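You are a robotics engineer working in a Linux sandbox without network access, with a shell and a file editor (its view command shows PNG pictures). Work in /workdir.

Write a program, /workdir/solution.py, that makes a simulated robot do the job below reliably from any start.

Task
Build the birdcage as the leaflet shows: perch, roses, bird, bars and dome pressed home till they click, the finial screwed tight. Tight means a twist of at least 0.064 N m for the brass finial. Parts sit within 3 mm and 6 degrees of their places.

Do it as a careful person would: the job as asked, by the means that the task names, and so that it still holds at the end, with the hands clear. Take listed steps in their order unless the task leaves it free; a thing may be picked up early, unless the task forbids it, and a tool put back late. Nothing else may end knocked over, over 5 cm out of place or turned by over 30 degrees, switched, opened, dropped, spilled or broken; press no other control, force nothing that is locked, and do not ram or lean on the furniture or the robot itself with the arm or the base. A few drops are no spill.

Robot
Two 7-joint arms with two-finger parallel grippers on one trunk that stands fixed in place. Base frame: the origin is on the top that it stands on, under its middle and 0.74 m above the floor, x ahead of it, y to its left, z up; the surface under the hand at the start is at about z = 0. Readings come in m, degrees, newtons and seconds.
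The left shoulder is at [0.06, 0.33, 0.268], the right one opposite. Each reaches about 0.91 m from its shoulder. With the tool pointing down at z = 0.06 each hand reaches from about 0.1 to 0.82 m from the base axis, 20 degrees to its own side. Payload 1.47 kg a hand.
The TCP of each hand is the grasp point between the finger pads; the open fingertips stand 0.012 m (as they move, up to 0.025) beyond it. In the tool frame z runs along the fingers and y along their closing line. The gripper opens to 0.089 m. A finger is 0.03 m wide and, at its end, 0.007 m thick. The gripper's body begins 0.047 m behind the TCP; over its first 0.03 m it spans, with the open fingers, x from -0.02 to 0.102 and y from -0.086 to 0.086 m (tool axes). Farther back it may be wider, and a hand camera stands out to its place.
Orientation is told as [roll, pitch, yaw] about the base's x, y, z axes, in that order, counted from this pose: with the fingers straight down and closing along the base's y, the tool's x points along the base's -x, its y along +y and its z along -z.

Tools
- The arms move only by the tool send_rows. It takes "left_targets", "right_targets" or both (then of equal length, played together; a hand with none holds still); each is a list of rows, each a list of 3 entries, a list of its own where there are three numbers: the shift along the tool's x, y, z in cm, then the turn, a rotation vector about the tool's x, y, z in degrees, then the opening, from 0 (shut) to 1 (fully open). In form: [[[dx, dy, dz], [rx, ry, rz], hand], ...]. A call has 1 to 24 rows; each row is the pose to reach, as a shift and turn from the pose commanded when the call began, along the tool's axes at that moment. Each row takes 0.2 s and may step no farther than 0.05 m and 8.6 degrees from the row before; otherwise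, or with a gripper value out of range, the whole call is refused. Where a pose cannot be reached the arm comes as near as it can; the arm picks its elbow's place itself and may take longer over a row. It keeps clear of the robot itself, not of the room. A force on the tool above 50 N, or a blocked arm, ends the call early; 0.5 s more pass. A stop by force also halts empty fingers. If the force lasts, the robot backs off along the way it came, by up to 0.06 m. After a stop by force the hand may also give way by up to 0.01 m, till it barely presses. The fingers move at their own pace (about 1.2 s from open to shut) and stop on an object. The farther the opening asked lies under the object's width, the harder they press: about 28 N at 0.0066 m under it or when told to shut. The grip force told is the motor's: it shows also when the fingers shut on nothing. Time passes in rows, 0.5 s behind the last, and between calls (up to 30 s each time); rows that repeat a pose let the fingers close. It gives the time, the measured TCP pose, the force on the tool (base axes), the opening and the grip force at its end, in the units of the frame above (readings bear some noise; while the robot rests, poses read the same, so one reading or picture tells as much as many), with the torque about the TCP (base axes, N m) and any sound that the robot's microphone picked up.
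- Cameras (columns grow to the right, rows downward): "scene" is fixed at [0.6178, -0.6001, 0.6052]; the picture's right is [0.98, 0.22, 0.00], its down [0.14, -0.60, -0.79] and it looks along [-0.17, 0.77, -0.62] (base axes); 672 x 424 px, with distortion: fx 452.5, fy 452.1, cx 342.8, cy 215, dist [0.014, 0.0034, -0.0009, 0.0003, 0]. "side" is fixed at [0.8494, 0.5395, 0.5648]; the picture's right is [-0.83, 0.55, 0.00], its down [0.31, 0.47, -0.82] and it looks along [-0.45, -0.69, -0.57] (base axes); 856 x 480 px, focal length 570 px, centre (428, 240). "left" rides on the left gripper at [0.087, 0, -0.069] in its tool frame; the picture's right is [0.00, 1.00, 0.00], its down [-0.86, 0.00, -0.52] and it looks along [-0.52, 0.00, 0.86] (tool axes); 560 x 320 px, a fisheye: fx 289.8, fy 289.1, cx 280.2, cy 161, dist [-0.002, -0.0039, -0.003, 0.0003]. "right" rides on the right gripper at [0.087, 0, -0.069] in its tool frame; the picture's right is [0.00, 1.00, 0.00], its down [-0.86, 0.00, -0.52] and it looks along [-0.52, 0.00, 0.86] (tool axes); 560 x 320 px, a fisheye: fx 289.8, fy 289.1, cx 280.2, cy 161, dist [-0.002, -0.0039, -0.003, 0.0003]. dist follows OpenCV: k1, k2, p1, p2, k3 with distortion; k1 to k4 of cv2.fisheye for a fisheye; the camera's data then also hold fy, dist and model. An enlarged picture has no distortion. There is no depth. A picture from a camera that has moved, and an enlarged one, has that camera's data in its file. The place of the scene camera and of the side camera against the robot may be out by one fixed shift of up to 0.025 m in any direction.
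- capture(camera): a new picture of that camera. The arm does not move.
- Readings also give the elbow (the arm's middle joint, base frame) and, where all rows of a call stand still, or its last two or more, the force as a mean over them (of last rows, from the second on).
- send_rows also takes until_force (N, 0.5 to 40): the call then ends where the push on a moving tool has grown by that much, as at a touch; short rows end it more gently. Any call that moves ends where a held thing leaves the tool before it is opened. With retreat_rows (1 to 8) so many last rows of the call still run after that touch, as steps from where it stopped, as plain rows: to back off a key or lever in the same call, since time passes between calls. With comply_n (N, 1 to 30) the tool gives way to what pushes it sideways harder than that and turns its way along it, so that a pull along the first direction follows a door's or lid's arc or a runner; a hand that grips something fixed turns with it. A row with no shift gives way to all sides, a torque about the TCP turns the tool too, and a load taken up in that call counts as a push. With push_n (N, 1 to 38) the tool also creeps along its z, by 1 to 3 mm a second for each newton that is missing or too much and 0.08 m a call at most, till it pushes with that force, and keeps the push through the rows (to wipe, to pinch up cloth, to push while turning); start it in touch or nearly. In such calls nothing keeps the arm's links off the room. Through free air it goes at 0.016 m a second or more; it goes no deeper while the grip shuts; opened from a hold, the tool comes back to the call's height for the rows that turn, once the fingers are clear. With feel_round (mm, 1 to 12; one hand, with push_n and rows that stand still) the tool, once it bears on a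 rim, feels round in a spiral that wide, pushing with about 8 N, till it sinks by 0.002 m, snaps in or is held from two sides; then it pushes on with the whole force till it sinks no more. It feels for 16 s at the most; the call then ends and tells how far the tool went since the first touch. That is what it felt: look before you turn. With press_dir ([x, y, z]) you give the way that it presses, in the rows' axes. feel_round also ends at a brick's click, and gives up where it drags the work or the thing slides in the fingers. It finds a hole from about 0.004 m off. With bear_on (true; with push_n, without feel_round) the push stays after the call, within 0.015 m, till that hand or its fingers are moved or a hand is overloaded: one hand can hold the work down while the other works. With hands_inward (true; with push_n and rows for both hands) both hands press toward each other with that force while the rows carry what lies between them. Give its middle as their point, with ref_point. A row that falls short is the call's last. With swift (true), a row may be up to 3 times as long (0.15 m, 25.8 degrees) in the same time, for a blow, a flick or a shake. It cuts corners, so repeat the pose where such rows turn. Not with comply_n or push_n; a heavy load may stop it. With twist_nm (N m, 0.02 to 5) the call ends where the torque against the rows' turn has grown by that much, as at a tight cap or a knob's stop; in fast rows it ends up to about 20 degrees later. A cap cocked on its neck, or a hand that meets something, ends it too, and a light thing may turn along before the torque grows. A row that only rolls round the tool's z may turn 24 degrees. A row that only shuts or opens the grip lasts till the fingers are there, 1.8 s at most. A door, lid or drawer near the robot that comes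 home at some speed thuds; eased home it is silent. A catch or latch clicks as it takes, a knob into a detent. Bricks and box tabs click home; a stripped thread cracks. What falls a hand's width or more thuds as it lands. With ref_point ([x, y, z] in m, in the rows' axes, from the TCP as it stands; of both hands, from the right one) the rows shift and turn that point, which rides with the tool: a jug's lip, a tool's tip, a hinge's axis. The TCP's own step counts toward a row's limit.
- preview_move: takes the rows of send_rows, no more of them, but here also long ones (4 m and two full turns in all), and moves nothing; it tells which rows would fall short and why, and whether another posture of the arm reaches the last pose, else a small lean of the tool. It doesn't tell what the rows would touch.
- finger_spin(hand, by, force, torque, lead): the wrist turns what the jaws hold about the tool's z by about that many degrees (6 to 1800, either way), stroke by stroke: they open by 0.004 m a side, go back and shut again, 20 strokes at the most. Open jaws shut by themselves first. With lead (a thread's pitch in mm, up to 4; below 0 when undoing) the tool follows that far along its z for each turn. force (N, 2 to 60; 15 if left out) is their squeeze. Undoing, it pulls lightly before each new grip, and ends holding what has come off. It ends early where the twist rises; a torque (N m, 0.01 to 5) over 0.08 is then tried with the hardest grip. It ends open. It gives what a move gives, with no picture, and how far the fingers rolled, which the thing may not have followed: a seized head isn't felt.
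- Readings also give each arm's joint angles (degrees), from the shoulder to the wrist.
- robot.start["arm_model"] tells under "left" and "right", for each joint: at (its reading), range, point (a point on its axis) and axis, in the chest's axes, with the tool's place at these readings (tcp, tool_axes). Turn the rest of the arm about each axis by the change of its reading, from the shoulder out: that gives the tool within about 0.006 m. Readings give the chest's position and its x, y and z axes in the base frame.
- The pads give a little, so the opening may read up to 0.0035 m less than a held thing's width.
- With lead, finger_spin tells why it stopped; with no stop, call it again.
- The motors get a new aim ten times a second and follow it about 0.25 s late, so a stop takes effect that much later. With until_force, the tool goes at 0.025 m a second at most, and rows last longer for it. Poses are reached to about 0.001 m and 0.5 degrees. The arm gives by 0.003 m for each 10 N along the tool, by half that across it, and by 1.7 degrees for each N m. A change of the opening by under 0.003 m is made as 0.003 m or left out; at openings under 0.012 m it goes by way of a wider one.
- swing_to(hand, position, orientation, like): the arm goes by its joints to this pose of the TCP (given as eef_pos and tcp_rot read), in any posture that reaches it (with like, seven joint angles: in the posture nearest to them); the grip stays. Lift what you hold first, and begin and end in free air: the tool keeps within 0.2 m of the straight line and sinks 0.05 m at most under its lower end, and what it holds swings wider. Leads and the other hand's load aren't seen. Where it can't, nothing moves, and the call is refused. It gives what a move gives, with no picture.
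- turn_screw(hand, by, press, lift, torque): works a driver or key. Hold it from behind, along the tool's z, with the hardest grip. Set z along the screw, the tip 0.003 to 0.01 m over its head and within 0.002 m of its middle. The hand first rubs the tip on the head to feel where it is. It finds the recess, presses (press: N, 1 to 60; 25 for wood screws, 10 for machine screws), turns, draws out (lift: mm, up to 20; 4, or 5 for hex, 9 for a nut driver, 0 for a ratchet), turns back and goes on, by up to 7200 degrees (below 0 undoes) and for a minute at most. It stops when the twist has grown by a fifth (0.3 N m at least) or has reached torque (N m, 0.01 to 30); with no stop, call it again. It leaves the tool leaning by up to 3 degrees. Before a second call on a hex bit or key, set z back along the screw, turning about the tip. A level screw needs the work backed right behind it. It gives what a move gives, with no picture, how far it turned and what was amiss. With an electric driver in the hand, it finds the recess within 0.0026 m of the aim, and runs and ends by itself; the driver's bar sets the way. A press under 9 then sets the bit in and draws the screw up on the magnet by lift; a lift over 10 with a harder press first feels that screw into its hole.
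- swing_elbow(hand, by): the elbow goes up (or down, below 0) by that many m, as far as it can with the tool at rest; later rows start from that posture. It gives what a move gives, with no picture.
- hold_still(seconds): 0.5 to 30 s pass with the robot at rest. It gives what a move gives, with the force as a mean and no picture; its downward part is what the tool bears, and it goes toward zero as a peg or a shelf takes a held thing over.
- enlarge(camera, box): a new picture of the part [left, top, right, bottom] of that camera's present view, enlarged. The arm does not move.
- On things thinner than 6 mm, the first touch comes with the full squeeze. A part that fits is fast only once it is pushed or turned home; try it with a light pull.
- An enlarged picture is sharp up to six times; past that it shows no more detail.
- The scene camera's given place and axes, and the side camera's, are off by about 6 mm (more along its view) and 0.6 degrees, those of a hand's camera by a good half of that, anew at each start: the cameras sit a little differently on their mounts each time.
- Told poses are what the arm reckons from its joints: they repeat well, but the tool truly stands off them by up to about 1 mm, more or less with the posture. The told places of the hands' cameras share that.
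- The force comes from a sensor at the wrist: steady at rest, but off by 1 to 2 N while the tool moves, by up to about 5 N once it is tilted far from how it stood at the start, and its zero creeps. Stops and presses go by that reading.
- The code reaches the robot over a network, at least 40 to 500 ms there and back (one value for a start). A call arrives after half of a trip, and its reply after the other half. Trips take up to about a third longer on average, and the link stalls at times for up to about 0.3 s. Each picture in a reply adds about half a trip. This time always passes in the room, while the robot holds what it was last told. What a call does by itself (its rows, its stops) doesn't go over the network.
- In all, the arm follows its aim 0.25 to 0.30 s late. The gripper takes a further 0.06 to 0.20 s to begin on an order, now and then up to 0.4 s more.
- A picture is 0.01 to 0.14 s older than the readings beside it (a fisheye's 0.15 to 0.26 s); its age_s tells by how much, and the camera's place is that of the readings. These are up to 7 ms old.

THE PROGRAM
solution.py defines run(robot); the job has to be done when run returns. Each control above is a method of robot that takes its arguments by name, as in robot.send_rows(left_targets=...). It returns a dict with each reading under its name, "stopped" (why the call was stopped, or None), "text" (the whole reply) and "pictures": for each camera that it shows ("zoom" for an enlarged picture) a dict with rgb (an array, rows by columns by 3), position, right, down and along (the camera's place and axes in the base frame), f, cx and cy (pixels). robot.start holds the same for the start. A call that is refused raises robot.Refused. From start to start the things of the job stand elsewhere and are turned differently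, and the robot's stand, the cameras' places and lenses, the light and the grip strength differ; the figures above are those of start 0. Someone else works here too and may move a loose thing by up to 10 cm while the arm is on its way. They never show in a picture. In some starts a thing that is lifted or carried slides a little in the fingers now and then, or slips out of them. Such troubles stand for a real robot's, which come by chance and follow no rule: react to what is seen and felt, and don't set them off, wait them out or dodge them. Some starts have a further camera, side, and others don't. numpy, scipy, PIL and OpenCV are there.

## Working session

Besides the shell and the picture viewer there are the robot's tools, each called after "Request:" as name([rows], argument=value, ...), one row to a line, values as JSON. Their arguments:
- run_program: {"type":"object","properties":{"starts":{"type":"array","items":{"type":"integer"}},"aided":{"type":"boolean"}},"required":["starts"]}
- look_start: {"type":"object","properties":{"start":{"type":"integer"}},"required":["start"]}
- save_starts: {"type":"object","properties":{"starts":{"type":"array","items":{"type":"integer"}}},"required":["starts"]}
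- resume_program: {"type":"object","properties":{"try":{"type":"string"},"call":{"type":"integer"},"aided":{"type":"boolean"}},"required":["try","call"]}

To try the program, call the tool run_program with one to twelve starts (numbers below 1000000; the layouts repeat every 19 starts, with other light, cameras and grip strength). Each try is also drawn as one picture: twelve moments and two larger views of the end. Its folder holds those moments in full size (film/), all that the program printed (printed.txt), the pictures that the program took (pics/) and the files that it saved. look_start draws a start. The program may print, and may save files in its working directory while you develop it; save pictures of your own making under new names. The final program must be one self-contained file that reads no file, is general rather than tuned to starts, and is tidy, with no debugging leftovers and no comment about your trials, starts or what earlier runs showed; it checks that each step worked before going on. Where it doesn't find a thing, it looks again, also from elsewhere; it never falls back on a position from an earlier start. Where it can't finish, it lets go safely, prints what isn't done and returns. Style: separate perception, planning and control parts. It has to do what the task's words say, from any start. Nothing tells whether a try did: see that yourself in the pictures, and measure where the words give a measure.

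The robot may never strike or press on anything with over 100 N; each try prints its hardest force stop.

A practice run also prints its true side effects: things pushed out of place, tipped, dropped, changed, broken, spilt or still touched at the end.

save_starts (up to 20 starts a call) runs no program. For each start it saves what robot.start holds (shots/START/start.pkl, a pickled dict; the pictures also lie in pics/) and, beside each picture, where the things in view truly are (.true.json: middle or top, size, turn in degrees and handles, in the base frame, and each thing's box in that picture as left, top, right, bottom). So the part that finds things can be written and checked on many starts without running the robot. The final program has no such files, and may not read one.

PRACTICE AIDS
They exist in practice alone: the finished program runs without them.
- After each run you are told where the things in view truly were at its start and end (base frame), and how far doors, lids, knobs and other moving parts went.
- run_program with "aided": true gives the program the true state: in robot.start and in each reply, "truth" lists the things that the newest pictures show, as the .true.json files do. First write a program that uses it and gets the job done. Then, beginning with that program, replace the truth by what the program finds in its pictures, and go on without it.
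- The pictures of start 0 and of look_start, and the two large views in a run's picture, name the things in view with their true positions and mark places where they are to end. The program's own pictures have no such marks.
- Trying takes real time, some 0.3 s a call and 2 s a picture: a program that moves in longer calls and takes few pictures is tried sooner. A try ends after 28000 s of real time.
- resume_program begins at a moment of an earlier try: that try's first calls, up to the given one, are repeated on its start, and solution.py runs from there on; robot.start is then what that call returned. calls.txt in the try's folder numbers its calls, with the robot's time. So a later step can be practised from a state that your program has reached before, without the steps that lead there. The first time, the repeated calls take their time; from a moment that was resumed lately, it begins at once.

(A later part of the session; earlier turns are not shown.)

```bash
cd /workdir; cat src/d_finding.py
```

```text
# ======================================================================================================
# Perception, part 2: finding the things on the table
# ======================================================================================================

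CELL = 2 * MM
TABLE = np.array([[0.18, -0.62], [0.66, 0.62]])      # the corners of the area that is searched
BUD, PETALS, CALYX = np.outer((8.5, 3, -1), Z) * MM  # the middles of a rose's parts
SEEN, SURE = 0.17, 0.35                              # scores from which on a thing is taken to be there


def area_round(point, radius):
    return np.array([point[:2] - radius, point[:2] + radius])


def cells_of(area):
    return np.stack(np.meshgrid(*(np.arange(low, high, CELL) for low, high in area.T), indexing='ij'), axis=-1)


def ground_map(views, colour, cells, height):
    """For each cell at this height, the share of the views that show this colour there; steep views count most."""
    points = np.insert(cells.reshape(-1, 2), 2, height, axis=1)
    coloured, seen = 0, 1e-9
    for view in views:
        pixels, rays = view.project(points), view.camera[:3, 3] - points
        weight = view.shows(pixels) * (rays[:, 2] ** 2 / (rays ** 2).sum(1)) ** 4
        coloured, seen = coloured + weight * looked_up(view.picture.coloured(colour), pixels), seen + weight
    return (coloured / seen).reshape(cells.shape[:2]).astype(np.float32)


def largest_patch(views, colour, area, height):
    """The places in the largest patch of this colour, with its gaps closed and its thin parts left out."""
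    cells = cells_of(area)
    mask = (ground_map(views, colour, cells, height) > 0.5).astype(np.uint8)
    for operation in (cv2.MORPH_CLOSE, cv2.MORPH_OPEN):
        mask = cv2.morphologyEx(mask, operation, np.ones((7, 7)))
    count, labels, sizes, _ = cv2.connectedComponentsWithStats(mask)
    return cells[labels == (1 + np.argmax(sizes[1:, cv2.CC_STAT_AREA]) if count > 1 else -1)]


def resting(kind, up, lift):
    """A pose in which the kind rests on a surface at height 0, with its middle over the origin."""
    rotation = axes(up, X + Z / 100).T
    middle, lowest = rotation @ kind.shape.middle, (kind.shape.cloud @ rotation[2]).min()
    return pose(rotation, (-middle[0], -middle[1], lift * MM - lowest))


@functools.lru_cache(maxsize=None)
def attitudes(kind):
    return [pose(turn(Z, angle)) @ resting(kind, up, lift) for up, lift in kind.rests
            for angle in np.arange(0, (kind.period or 1) if abs(up[2]) == 1 else 360, 7.5)]


def footprint(shape, place):
    """A filter for ground maps that gives 1 where the shape's plan is filled and all round it is empty."""
    half = int(shape.radius / CELL) + 5
    plan = np.zeros((2 * half + 1, 2 * half + 1), np.uint8)
    for solid in shape.solids:
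        hull = cv2.convexHull((carry(place, solid)[:, 1::-1] / CELL + half).astype(np.float32))
        cv2.fillConvexPoly(plan, np.round(hull * 16).astype(np.int32), 1, shift=4)
    margin = cv2.dilate(plan, np.ones((7, 7))) - cv2.dilate(plan, np.ones((3, 3)))
    return (plan / plan.sum() - 0.6 * margin / margin.sum()).astype(np.float32)


def colour_share(kind, place, views):
    """How much of what the views show of the kind's silhouette has the kind's colour."""
    masks = [view.silhouette(kind.shape.solids, place) > view.hidden for view in views]
    return (sum(view.picture.coloured(kind.colour)[mask].sum() for view, mask in zip(views, masks))
            / max(sum(mask.sum() for mask in masks), 1))


def edge_share(shape, place, view, reach):
    _, pixels, normals = joined(outline(shape, place, view))
    size = view.pixel_size(carry(place, shape.middle))
    return best_shift(view, pixels, normals, reach, size)[1] if len(pixels) >= 10 else 0.0


def telling(kind):
    """The shape by which a kind is known. A bar's shaft is like any stripe, so only an eighth of it counts."""
    return kind.shape if kind is not bar else BAR.partly(
        lambda points: (np.hypot(*points.T[:2]) > 3.15 * MM) | (np.abs(points[:, 2] - 49 * MM) > 58 * MM)
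        | (np.arange(len(points)) % 8 == 0))


def slidings(place):
    """The poses of a bar on the same line as this one, either way round."""
    return [place @ pose(turn(X, flip), BAR.middle + shift * MM * Z) @ pose(position=-BAR.middle)
            for flip in (0, 180) for shift in range(-42, 43, 6)]


def tumbled(kind, point, floor, views):
    """Poses near a point, in any attitude, in which the kind best covers its colour; found by trial and selection."""
    cell, chance = kind.shape.radius / 14, np.random.default_rng(0)
    cloud, grid = thinned(np.vstack(kind.shape.solids), cell) - kind.shape.middle, np.mgrid[-24:25, -24:25].reshape(2, -1).T
    planes = [axes(point - view.camera[:3, 3], X)[:, :2] for view in views]
    gains = [np.where(looked_up(view.picture.coloured(kind.colour), pixels), 1, -1.0 * view.shows(pixels))
             for view, plane in zip(views, planes) for pixels in [view.project(point + cell * grid @ plane.T)]]

    def gained(points, plane, gain):
        covered = np.zeros((len(points), len(grid)), bool)
        np.put_along_axis(covered, np.int32(np.clip(points @ np.float32(plane / cell) + 24.5, 0, 48)) @ np.int32([49, 1]), True, axis=1)
        return covered @ np.float32(gain)

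    turns, shifts = Rotation.from_quat(chance.normal(size=(300, 4))), np.zeros((300, 3))
    for stray, kept in zip(np.geomspace(1, 0.15, 14), np.geomspace(150, 12, 14).astype(int)):
        strays = chance.normal(size=(len(turns), 12, 6)) * spread(5, 20) * stray * (np.arange(12) > 0)[:, None]
        turns = Rotation.from_rotvec(strays[..., 3:].reshape(-1, 3)) * turns[np.repeat(np.arange(len(turns)), 12)]
        shifts = (shifts[:, None] + strays[..., :3]).reshape(-1, 3)
        points = np.float32(cloud) @ np.float32(turns.inv().as_matrix()) + np.float32(shifts[:, None])
        sunk = np.maximum(floor - point[2] - points[..., 2].min(1), 0) / cell
        suits = (sum(gained(points, *pair) for pair in zip(planes, gains)) - 5 * sunk ** 2).reshape(-1, 12)
        best = (12 * np.arange(len(suits)) + suits.argmax(1))[np.argsort(-suits.max(1))[:kept]]
        turns, shifts = turns[best], shifts[best]
    return [pose(turned, point + shift) @ pose(position=-kind.shape.middle) for turned, shift in zip(turns.as_matrix(), shifts)]


def dark_spots(view, size):
    """The pixels at which a view, of this pixel size, shows what may be holes in the ring."""
    lightness, window = view.picture.smooth[..., 0], (int(12 * MM / size) | 1,) * 2
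    dark = lightness < 0.7 * cv2.morphologyEx(lightness, cv2.MORPH_CLOSE, np.ones(window))
    _, _, boxes, spots = cv2.connectedComponentsWithStats(np.uint8(dark))
    on_green = looked_up(cv2.blur(np.float32(view.picture.coloured(ring.colour) | dark), window), spots) > 0.6
    return spots[on_green & (np.abs(boxes[:, 2:4].max(1) * size - 7 * MM) < 4.5 * MM)]


def slanting_rings(point, views):
    """The ring's likeliest poses near a point, at any slant: those that lay most of its holes on dark spots."""
    holes, places, sightings = np.array([centre for centre, _ in RING.rings[2:]]), [], []
    for view in views:
        size = view.pixel_size(point)
        spots = dark_spots(view, size)
        spots = spots[np.linalg.norm(spots - view.project(point), axis=1) * size < 0.2]
        near = np.linalg.norm(spots[:, None] - spots, axis=2) * size < 0.06
        sightings += [(view, cKDTree(spots), size)] if len(spots) else []
        for triple in itertools.permutations(range(len(spots)), 3):
            if near[triple[:2]] and near[triple[1:]]:
                _, turns, shifts = cv2.solveP3P(holes[:3], view.picture.rays(spots[list(triple)])[:, :2].copy(), np.eye(3), None, cv2.SOLVEPNP_AP3P)
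                local = [pose(cv2.Rodrigues(turned)[0], shift.ravel()) for turned, shift in zip(turns, shifts)]
                places += [view.camera @ place for place in local if inverse(place)[2, 3] > 0]

    def on_spots(place):
        return sum(np.exp(-(tree.query(view.project(carry(place, holes)))[0] * size / (4 * MM)) ** 2).sum() for view, tree, size in sightings)

    places = sorted((place for place in places if 0 < place[2, 3] < 0.16), key=on_spots, reverse=True)
    print(len(places), [len(tree.data) for _, tree, _ in sightings], np.round([on_spots(p) for p in places[:30]], 1))
    return [place if place[2, 2] > 0 else place @ OVERTURNED for place in places[:12]]


def leeway_of(kind, place):
    """How far a resting thing may be off a guess; one that stands upright hardly leans."""
    height, tilt = (0.3, 0.2) if kind in (plinth, stand) else (1, 0.5 if place[2, 2] > 0.999 else 5)
    return spread((5, 5, height), (tilt, tilt, 6))


def sharpest(views, points):
    """For each place of a camera, the view that shows these points best."""
    best = {}
    for view in sorted(views, key=lambda view: -view.pixel_size(points[0])):
        share, place = view.picture.contains(view.project(points)).mean(), tuple(np.round(view.camera[:3, 3], 2))
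        if share > (0.9 if place in best else 0.4):
            best[place] = view
    return list(best.values())


def distinct(things):
    """The things that fit well enough, best first, and without those that share their room with a better one."""
    def same(thing, other):
        apart = np.linalg.norm(thing.middle - other.middle)
        return apart < 0.015 or (apart < 2 * thing.kind.shape.radius
                                 and np.mean(cKDTree(other.cloud).query(thing.cloud)[0] < 2 * MM) > 0.3)

    kept = []
    for thing in sorted(things, key=lambda thing: -thing.score):
        if thing.score > SEEN and not any(same(thing, other) for other in kept):
            kept.append(thing)
    return kept


def fit_swung(shape, guess, views, **options):
    """A fit, in the tool's frame, of a thing that may have swung round the line between the pads."""
    def fitted(angle):
        swung = twisted(guess, np.r_[ORIGIN, np.radians(angle) * Y], 20 * MM * Z)
        return fit(shape, swung, views, spread((3, 1.5, 3), (4, 6, 4)), 8 * MM, **options)

    first = fitted(0)
    best = max(map(fitted, (8, -8, 16, -16, 24, -24, 32, -32)), key=lambda fit: fit.score) if first.score < 0.7 else first
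    return best if best.score > first.score + 0.05 else first


def fit_held(load, views):
    """Fits a thing in the fingers to views from all round it: first as a whole, then by the peg that has to enter."""
    shape, peg = load.kind.shape, -load.kind.peg / 2 * Z
    foot = shape.partly(lambda points: points[:, 2] < 0.5 * MM)
    first = fit_swung(foot if load.kind is rose else shape, load.place, views, camera_leeway=spread(1, 0.1))
    if load.kind is finial:
        return first
    views = [replace(view, camera=view.camera @ first.camera_error) for view in views]
    return fit(foot, first.place, views, spread(1, 0.3), 1.5 * MM, carry(first.place, peg), spread(0.3, 0.01))


def rose_marks(view, point):
    """A rose near a point shows its bud or its calyx: which, at what pixel, and the hull round its petals; or None."""
    size, (column, row) = view.pixel_size(point), view.project(point)[0]
    rows, columns = np.ogrid[:len(view.hidden), :len(view.hidden[0])]
    near = (view.hidden == 0) & (np.hypot(columns - column, rows - row) < 0.03 / size)
    mauve, green = (view.picture.coloured(colour) & near for colour in rose.colour.split())
    lightness, red, yellow = np.moveaxis(view.picture.smooth, 2, 0)

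    def peak(image):
        return np.unravel_index(np.argmax(cv2.GaussianBlur(np.float32(image), (0, 0), 3 * MM / size)), image.shape)

    def patch(mask, pixel):
        labels = cv2.connectedComponents(np.uint8(cv2.GaussianBlur(np.float32(mask), (0, 0), 1.2 * MM / size) > 0.08))[1]
        return mask & (labels == labels[pixel]) & (np.hypot(columns - pixel[1], rows - pixel[0]) < 0.022 / size)

    def hull(mask):
        return np.float32(cv2.convexHull(cv2.findNonZero(np.uint8(mask))))

    mark, pixel = BUD, peak((red - yellow) / (lightness + 10) * mauve)
    petals = patch(mauve, pixel)
    flower = patch(mauve | green, peak(green))
    if min((flower & mauve).sum(), (flower & green).sum() / 2) * size ** 2 > 60 * MM ** 2:
        within = cv2.fillConvexPoly(np.zeros_like(view.hidden), np.int32(hull(flower & mauve)), 1) > 0
        if (green & within).sum() > 0.25 * (mauve & within).sum():
            mark, pixel, petals = CALYX, peak(green & within), flower
    in_sight = view.shows(np.vstack([(column, row), pixel[::-1] + circle(6 * MM / size, 0, 12)[:, :2]])).all()
    if petals.sum() * size ** 2 < 60 * MM ** 2 or not in_sight:
        return None
    return mark, np.array(pixel[::-1]), hull(petals)


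def centre_of(hull):
    moments = cv2.moments(hull)
    return np.array([moments['m10'], moments['m01']]) / max(moments['m00'], 1)


def overlap(hull, other):
    """The area that two hulls share when they are laid centre on centre, over that which they cover together."""
    scale = 60 / np.ptp(other, axis=0).max()
    masks = [cv2.fillConvexPoly(np.zeros((160, 160), np.uint8), np.int32((corners - centre_of(corners)) * scale + 80), 1)
             for corners in (hull, other)]
    return np.sum(masks[0] & masks[1]) / np.sum(masks[0] | masks[1])


def fit_rose(guesses, views):
    """A rose's ragged edge tells little; it is placed, from the best of these guesses, by its marks and its hull."""
    middle = carry(guesses[0], ROSE.middle)
    sightings = [(view, *marks) for view in views for marks in [rose_marks(view, middle)] if marks]
    sightings = [sighting for sighting in sightings if sighting[0].pixel_size(middle) < MM] or sightings

    def fitted(guess):
        slopes, misses, overlaps = [np.diag([0.02, 0.02, 0.5])], [ORIGIN], []
        for view, mark, marked, hull in sightings:
            facing = angle_between(view.camera[:3, 3] - middle, guess[:3, :3] @ (mark - PETALS)) < 100
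            expected = cv2.convexHull(np.float32(view.project(carry(guess, ROSE.solids[-1] if mark is BUD else ROSE.cloud))))
            overlaps.append(facing * overlap(hull, expected))
            whole = min(1.1 * cv2.contourArea(hull) / cv2.contourArea(expected), 1) ** 6
            for point, pixel, weight in zip(carry(guess, (mark, PETALS)), (marked, centre_of(hull)), (1, whole)):
                slopes.append(weight * axes(view.ray(pixel), X + Y)[:, :2].T)
                misses.append(slopes[-1] @ (view.camera[:3, 3] - point))
        shift, (squares,) = np.linalg.lstsq(np.vstack(slopes), np.concatenate(misses))[:2]
        likeness = np.exp(-squares / len(sightings) / (3 * MM) ** 2) * np.mean(overlaps) ** 2
        return Thing(rose, shifted(guess, shift), likeness)

    return max(map(fitted, guesses), key=lambda thing: thing.score) if sightings else Thing(rose, guesses[0])


class Scene:
    """What is known of the table: the board, the leaflet, the loose things and what is built so far."""

    def __init__(self):
        self.table = TABLE                    # the corners of the part of that area that is table
        self.board = pose(), np.zeros(2)      # its pose, and half its size
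        self.leaflet = (0, 0), 0, 0           # the line of its foot (x by y), and its least and greatest y
        self.known = False                    # whether the things are still thought to be where they were seen
        self.loose = []
        self.plinth = None
        self.built = []                       # the fitted things, with their places told in the plinth's frame

    def cage(self):
        if self.plinth is None:
            return []
        return [self.plinth] + [Thing(thing.kind, self.plinth.place @ thing.place) for thing in self.built]

    def things(self, *besides):
        """All the things but these things and those of these kinds."""
        return [thing for thing in self.cage() + self.loose if thing not in besides and thing.kind not in besides]

    def of_kind(self, kind):
        return [thing for thing in self.loose if thing.kind is kind]

    def beyond_board(self, spots):
        """How far outside the board's edge these places (x, y) lie."""
        place, half = self.board
        return (np.abs((spots - place[:2, 3]) @ place[:2, :2]) - half).max(-1)

    def surface(self, spots):
        return BOARD_HEIGHT * (self.beyond_board(spots) < 0)

    def on_plinth(self, spots):
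        return np.linalg.norm(spots - self.plinth.place[:2, 3], axis=-1) < 0.06

    def support(self, spots):
        """The height of what things rest on at these places (x, y)."""
        return np.maximum(self.surface(spots), PLINTH_TOP * self.on_plinth(spots) if self.plinth else 0)

    def rests_at(self, kind, spot):
        return [shifted(place, (*spot, self.support(spot))) for place in attitudes(kind)]

    def unsunk(self, kind, place):
        """This pose, raised if the kind would reach below the surface there."""
        cloud = carry(place, kind.shape.cloud)
        return shifted(place, max(np.max(BOARD_HEIGHT * (self.beyond_board(cloud[:, :2]) < -6 * MM) - cloud[:, 2]), 0) * Z)

    def settled(self, place):
        """The pose in which a bar that lies about so comes to rest, across an edge if there is one."""
        middle, level = carry(place, BAR.middle), unit(place[:3, 2] * (1, 1, 0))
        tilted = [pose(axes(level + slope * Z, Z), middle) @ pose(position=-BAR.middle) for slope in np.linspace(-0.4, 0.4, 41)]
        rises = [np.max(self.support(cloud[:, :2]) - cloud[:, 2]) for cloud in (carry(place, BAR.cloud) for place in tilted)]
        return shifted(tilted[np.argmin(rises)], min(rises) * Z)

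    def behind_leaflet(self, spots, margin=0.0):
        """How far behind the leaflet's foot these places (x, y) lie; 0 before it and beside it."""
        foot, low, high = self.leaflet
        x, y = np.moveaxis(spots, -1, 0)
        return np.maximum(np.polyval(foot, y) - x, 0) * (y > low - margin) * (y < high + margin)

    def screened(self, view, kind, point, others):
        """The view, with what stands between the camera and a thing at this point hidden; round a rose, all other roses."""
        towards = point - view.camera[:3, 3]
        for thing in others:
            if np.linalg.norm(np.cross(thing.middle - point, unit(towards))) < thing.kind.shape.radius + 0.07:
                depth = np.inf if thing.kind is kind is rose else np.linalg.norm(towards) - 6 * MM
                view = view.behind(thing.kind.shape.solids, thing.place, 0.5 * MM, depth)
        return view

    def read_fixtures(self, views):
        mint, pink = largest_patch(views, 'mint', TABLE, 0), largest_patch(views, 'pink', TABLE, BOARD_HEIGHT)
        if len(mint):
            self.table = np.percentile(mint, (0.3, 99.7), axis=0)
        if len(pink):
            centre, size, angle = cv2.minAreaRect(pink.astype(np.float32))
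            self.board = pose(turn(Z, angle), (*centre, 0)), np.array(size) / 2 + 7 * MM
        white = largest_patch(views, 'white', np.array([[TABLE[0, 0], -0.45], [0.32, 0.45]]), 0)
        if len(white):
            x, y = np.array([(white[white[:, 1] == y, 0].max() + CELL / 2, y) for y in np.unique(white[:, 1])]).T
            foot = theilslopes(x, y, method='joint')[:2]
            self.leaflet = foot, *np.percentile(y[np.abs(np.polyval(foot, y) - x) < 0.01], (0, 100))

    def misleading(self, colour, cells):
        """Where the floor, the leaflet or the board's rim may have this colour."""
        wrong = self.behind_leaflet(cells, 0.05) > 0.012
        if colour in ('wood', 'brass', 'white'):
            wrong |= np.any((cells < self.table[0] + 0.01) | (cells > self.table[1] - 0.01), axis=-1)
        if colour == 'white':
            wrong |= (self.behind_leaflet(cells - (0.005, 0)) > 0) | (np.abs(self.beyond_board(cells) + 0.005) < 0.0055)
        return wrong

    def candidates(self, kind, views, area, most):
        """Groups of poses: one group for each of the spots where the colours best suit the kind."""
        places, cells = attitudes(kind), cells_of(area)
        height = self.surface(cells).ravel() + 6 * MM if kind is bar else PLINTH_TOP if kind.colour == 'mint' else 20 * MM
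        share = ground_map(views, kind.colour, cells, height) * ~self.misleading(kind.colour, cells)
        suits = np.zeros((len(places), *share.shape), np.float16)
        for suit, place in zip(suits, places):
            suit[:] = cv2.filter2D(share, -1, footprint(kind.shape, place), borderType=cv2.BORDER_CONSTANT)
        best, apart = suits.max(0), int(0.9 * kind.shape.radius / CELL) + 2
        for _ in range(most):
            peak = np.array(np.unravel_index(np.argmax(best), best.shape))
            if best[tuple(peak)] < 0.25:
                return
            low, high = np.maximum(peak - 4, 0), peak + 5
            near = suits[:, low[0]:high[0], low[1]:high[1]]
            group = []
            for index in np.argsort(-near.max((1, 2)))[:48]:
                spot = area[0] + CELL * (low + np.unravel_index(np.argmax(near[index]), near.shape[1:]))
                group.append(shifted(places[index], (*spot, self.surface(spot) if kind is plinth else self.support(spot))))
            yield group
            low = np.maximum(peak - apart, 0)
            best[low[0]:peak[0] + apart, low[1]:peak[1] + apart] = 0

    def lying_rose(self, spot, views):
        """The rose near a spot, in one of its rests or, if that suits the views much better, leaning on something."""
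        best = fit_rose(self.rests_at(rose, spot), views)
        if best.score < 0.6 and len(views) > 1:
            tilts = [resting(rose, turn(Y, tilt) @ Z, 0) for tilt in range(15, 180, 15)]
            foot = (*best.middle[:2], self.support(best.middle[:2]))
            leaning = fit_rose([pose(turn(Z, yaw), foot) @ place for place in tilts for yaw in range(0, 360, 15)], views)
            best = leaning if leaning.score > best.score + 0.12 else best
        return best

    def best_fit(self, kind, places, views, others):
        """The thing of this kind, fitted from the likeliest of these poses, that the views bear out best."""
        middle, shape = carry(places[0], kind.shape.middle), telling(kind)
        views = [self.screened(view, kind, middle, others) for view in sharpest(views, carry(places[0], kind.shape.cloud))]
        views.sort(key=lambda view: view.pixel_size(middle) * (1 if view.shows(view.project(middle))[0] else 3))
        views = views[:1 if kind is plinth else 3]
        if not views:
            return Thing(kind, places[0])
        if kind is rose:
            return self.lying_rose(middle[:2], views)

        def likeliest(places, reach):
            return sorted(places, key=lambda place: -sum(edge_share(shape, place, view, reach) for view in views[:2]))

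        def fitted(places, reach, leeway=None):
            result = max((fit(shape, place, views, leeway_of(kind, place) if leeway is None else leeway, reach) for place in places),
                         key=lambda fit: fit.score)
            return Thing(kind, result.place, result.score)

        places = likeliest(places, 8 * MM) if len(places) > 3 else places
        best = fitted(places[:3] + [place for place in places[3:] if place[2, 2] > 0.99][:1], 8 * MM)
        if kind is bar and abs(best.place[2, 2]) < 0.9:
            slid = likeliest(slidings(best.place), 3 * MM)[:2]
            best = fitted([best.place, *slid, self.settled(slid[0])], 8 * MM)
        if kind in (bird, finial, perch) and best.score < 0.6 and min(len(places), len(views)) > 1:
            if colour_share(kind, best.place, views) > 0.3:
                leaning = fitted(tumbled(kind, middle, self.support(middle[:2]), views), 3 * MM, spread(3, 10))
                best = leaning if leaning.score > best.score + 0.1 else best
        best = max(best, fitted([best.place], 2 * MM), key=lambda thing: thing.score)
        coloured = colour_share(kind, best.place, views) * (1 - self.misleading(kind.colour, best.cloud[:, :2]).mean())
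        return Thing(kind, self.unsunk(kind, best.place), best.score * coloured)

    def find(self, kind, views, area, wanted, others, guesses=(), enough=SURE):
        """Up to so many things of this kind that the views show in the area, besides the other things."""
        found = distinct([self.best_fit(kind, [guess], views, others) for guess in guesses])
        sure = [thing for thing in found if thing.score > enough]
        if len(sure) < wanted:
            free = views
            for thing in others + sure:
                if thing.kind.colour == kind.colour:
                    free = [view.behind(thing.kind.shape.solids, thing.place) for view in free]
            groups = self.candidates(kind, free, area, wanted - len(sure) + 2)
            found = distinct(found + [self.best_fit(kind, group, views, others + sure) for group in groups])
        return found[:wanted]

    def read_things(self, views, missing, due):
        """Finds the stands and so many loose parts of each kind anew; the part that is due may have fallen into its seat."""
        stands = self.find(stand, views, TABLE, stand.count, self.cage()) + [
            thing for thing in self.of_kind(stand) if thing.score > SURE]
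        stands = [thing for thing in distinct(stands) if not self.on_plinth(thing.middle[:2])]
        seats = [pose(position=thing.place[:3, 3]) for thing in stands]
        earlier, self.loose = self.loose + [Thing(due.kind, shifted(self.plinth.place @ due.place, 2 * MM * Z))], []
        for kind in (ring, dome, bird, rose, finial, perch, bar):
            guesses = [thing.place for thing in earlier if thing.kind is kind] + (seats if kind in (perch, bar) else [])
            if missing[kind]:
                self.loose += self.find(kind, views, TABLE, missing[kind], self.things(), guesses)
        lying = [thing.cloud for thing in self.of_kind(perch) + self.of_kind(finial) if abs(thing.place[2, 2]) < 0.9]
        self.loose += [thing for thing in stands
                       if all(np.linalg.norm((cloud - thing.middle)[:, :2], axis=1).min() > 4 * MM for cloud in lying)]

    def cage_turned(self, place, views, step):
        """The plinth's pose, turned about its axis to where the free holes and the coloured parts show best."""
        seats = [thing.place[:3, 3] / MM for thing in self.built]
        free = [hole for hole in PLINTH_HOLES if not any(np.allclose(hole[0], seat) for seat in seats)]
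        holes = [Shape(PLINTH_BODY, [hole], True) for hole in free]

        def likeness(turned):
            return (sum(edge_share(hole, turned, view, 1.5 * MM) for hole in holes for view in views) / len(views)
                    + sum(3 * colour_share(thing.kind, turned @ thing.place, views)
                          for thing in self.built if thing.kind in (rose, bird)))

        return max((place @ pose(turn(Z, angle)) for angle in range(0, 360, step)), key=likeness)

    def read_plinth(self, views):
        """Finds the plinth by its rim and its turn by what is on it, and tells whether it is there."""
        found = self.best_fit(plinth, [self.plinth.place], views, self.cage()[1:]) if self.plinth else None
        if found is None or found.score < SURE:
            found = next(iter(self.find(plinth, views, TABLE, 1, [])), None)
        if found is None or found.score < 0.25:
            return False
        view = min(sharpest(views, found.cloud), key=lambda view: view.pixel_size(found.middle))
        start = pose(axes(Z, (self.plinth or found).place[:3, 0]), (*found.place[:2, 3], PLINTH_TOP))
        place = fit(PLINTH, start, [view], spread((5, 5, 0.01), 0.01), 8 * MM).place
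        self.plinth = Thing(plinth, self.cage_turned(place, [view], 3), found.score)
        return True

    def find_again(self, thing, view):
        """Looks for a loose thing round its place in a close view, and tells whether it is there."""
        found = self.find(thing.kind, [view], area_round(thing.middle, 0.03), 1, self.things(thing), [thing.place], 0.6)
        if found:
            thing.place, thing.score = found[0].place, found[0].score
        return bool(found) or self.refit(thing, [view], 0.6)      # a hand's shadow can take a thing's colour away

    def refit(self, thing, views, enough=0.3):
        """Sets a loose thing's place by close views, and tells whether the last of them bears that out."""
        views = [self.screened(view, thing.kind, thing.middle, self.things(thing)) for view in views]
        if thing.kind is rose:
            found = self.lying_rose(thing.middle[:2], views[-3:])
            there = found.score > enough and rose_marks(views[-1], thing.middle) is not None
            thing.place = self.unsunk(rose, found.place) if there else thing.place
            return there
        shape = thing.kind.shape
        place = fit(telling(thing.kind), thing.place, views[-3:], leeway_of(thing.kind, thing.place), 5 * MM).place
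        result = fit(shape, place, views[-1:], spread((1, 1, 0.1), 0.1), 2 * MM)
        if result.score > enough:
            thing.place = self.unsunk(thing.kind, result.place)
        return result.score > enough

    def refit_cage(self, views, host):
        """Sets the plinth's place by close views of a host, and tells whether they bear that out."""
        place = self.plinth.place
        top = carry(place, host.cloud)[:, 2].max()
        for thing in self.things():
            if np.linalg.norm(thing.middle - self.plinth.middle) < 0.2 and thing.cloud[:, 2].max() > top + 3 * MM:
                views = [view.behind(thing.kind.shape.solids, thing.place) for view in views]
        result = fit_round(host, place, views, spread((4, 4, 1), (0.2, 0.2, 4)), 8 * MM)
        note('sight', result.score, twist_to(place, result.place) / spread(1, 1), views=views, shape=host, place=result.place)
        if result.score > 0.5:
            self.plinth.place = result.place
        return result.score > 0.5
```

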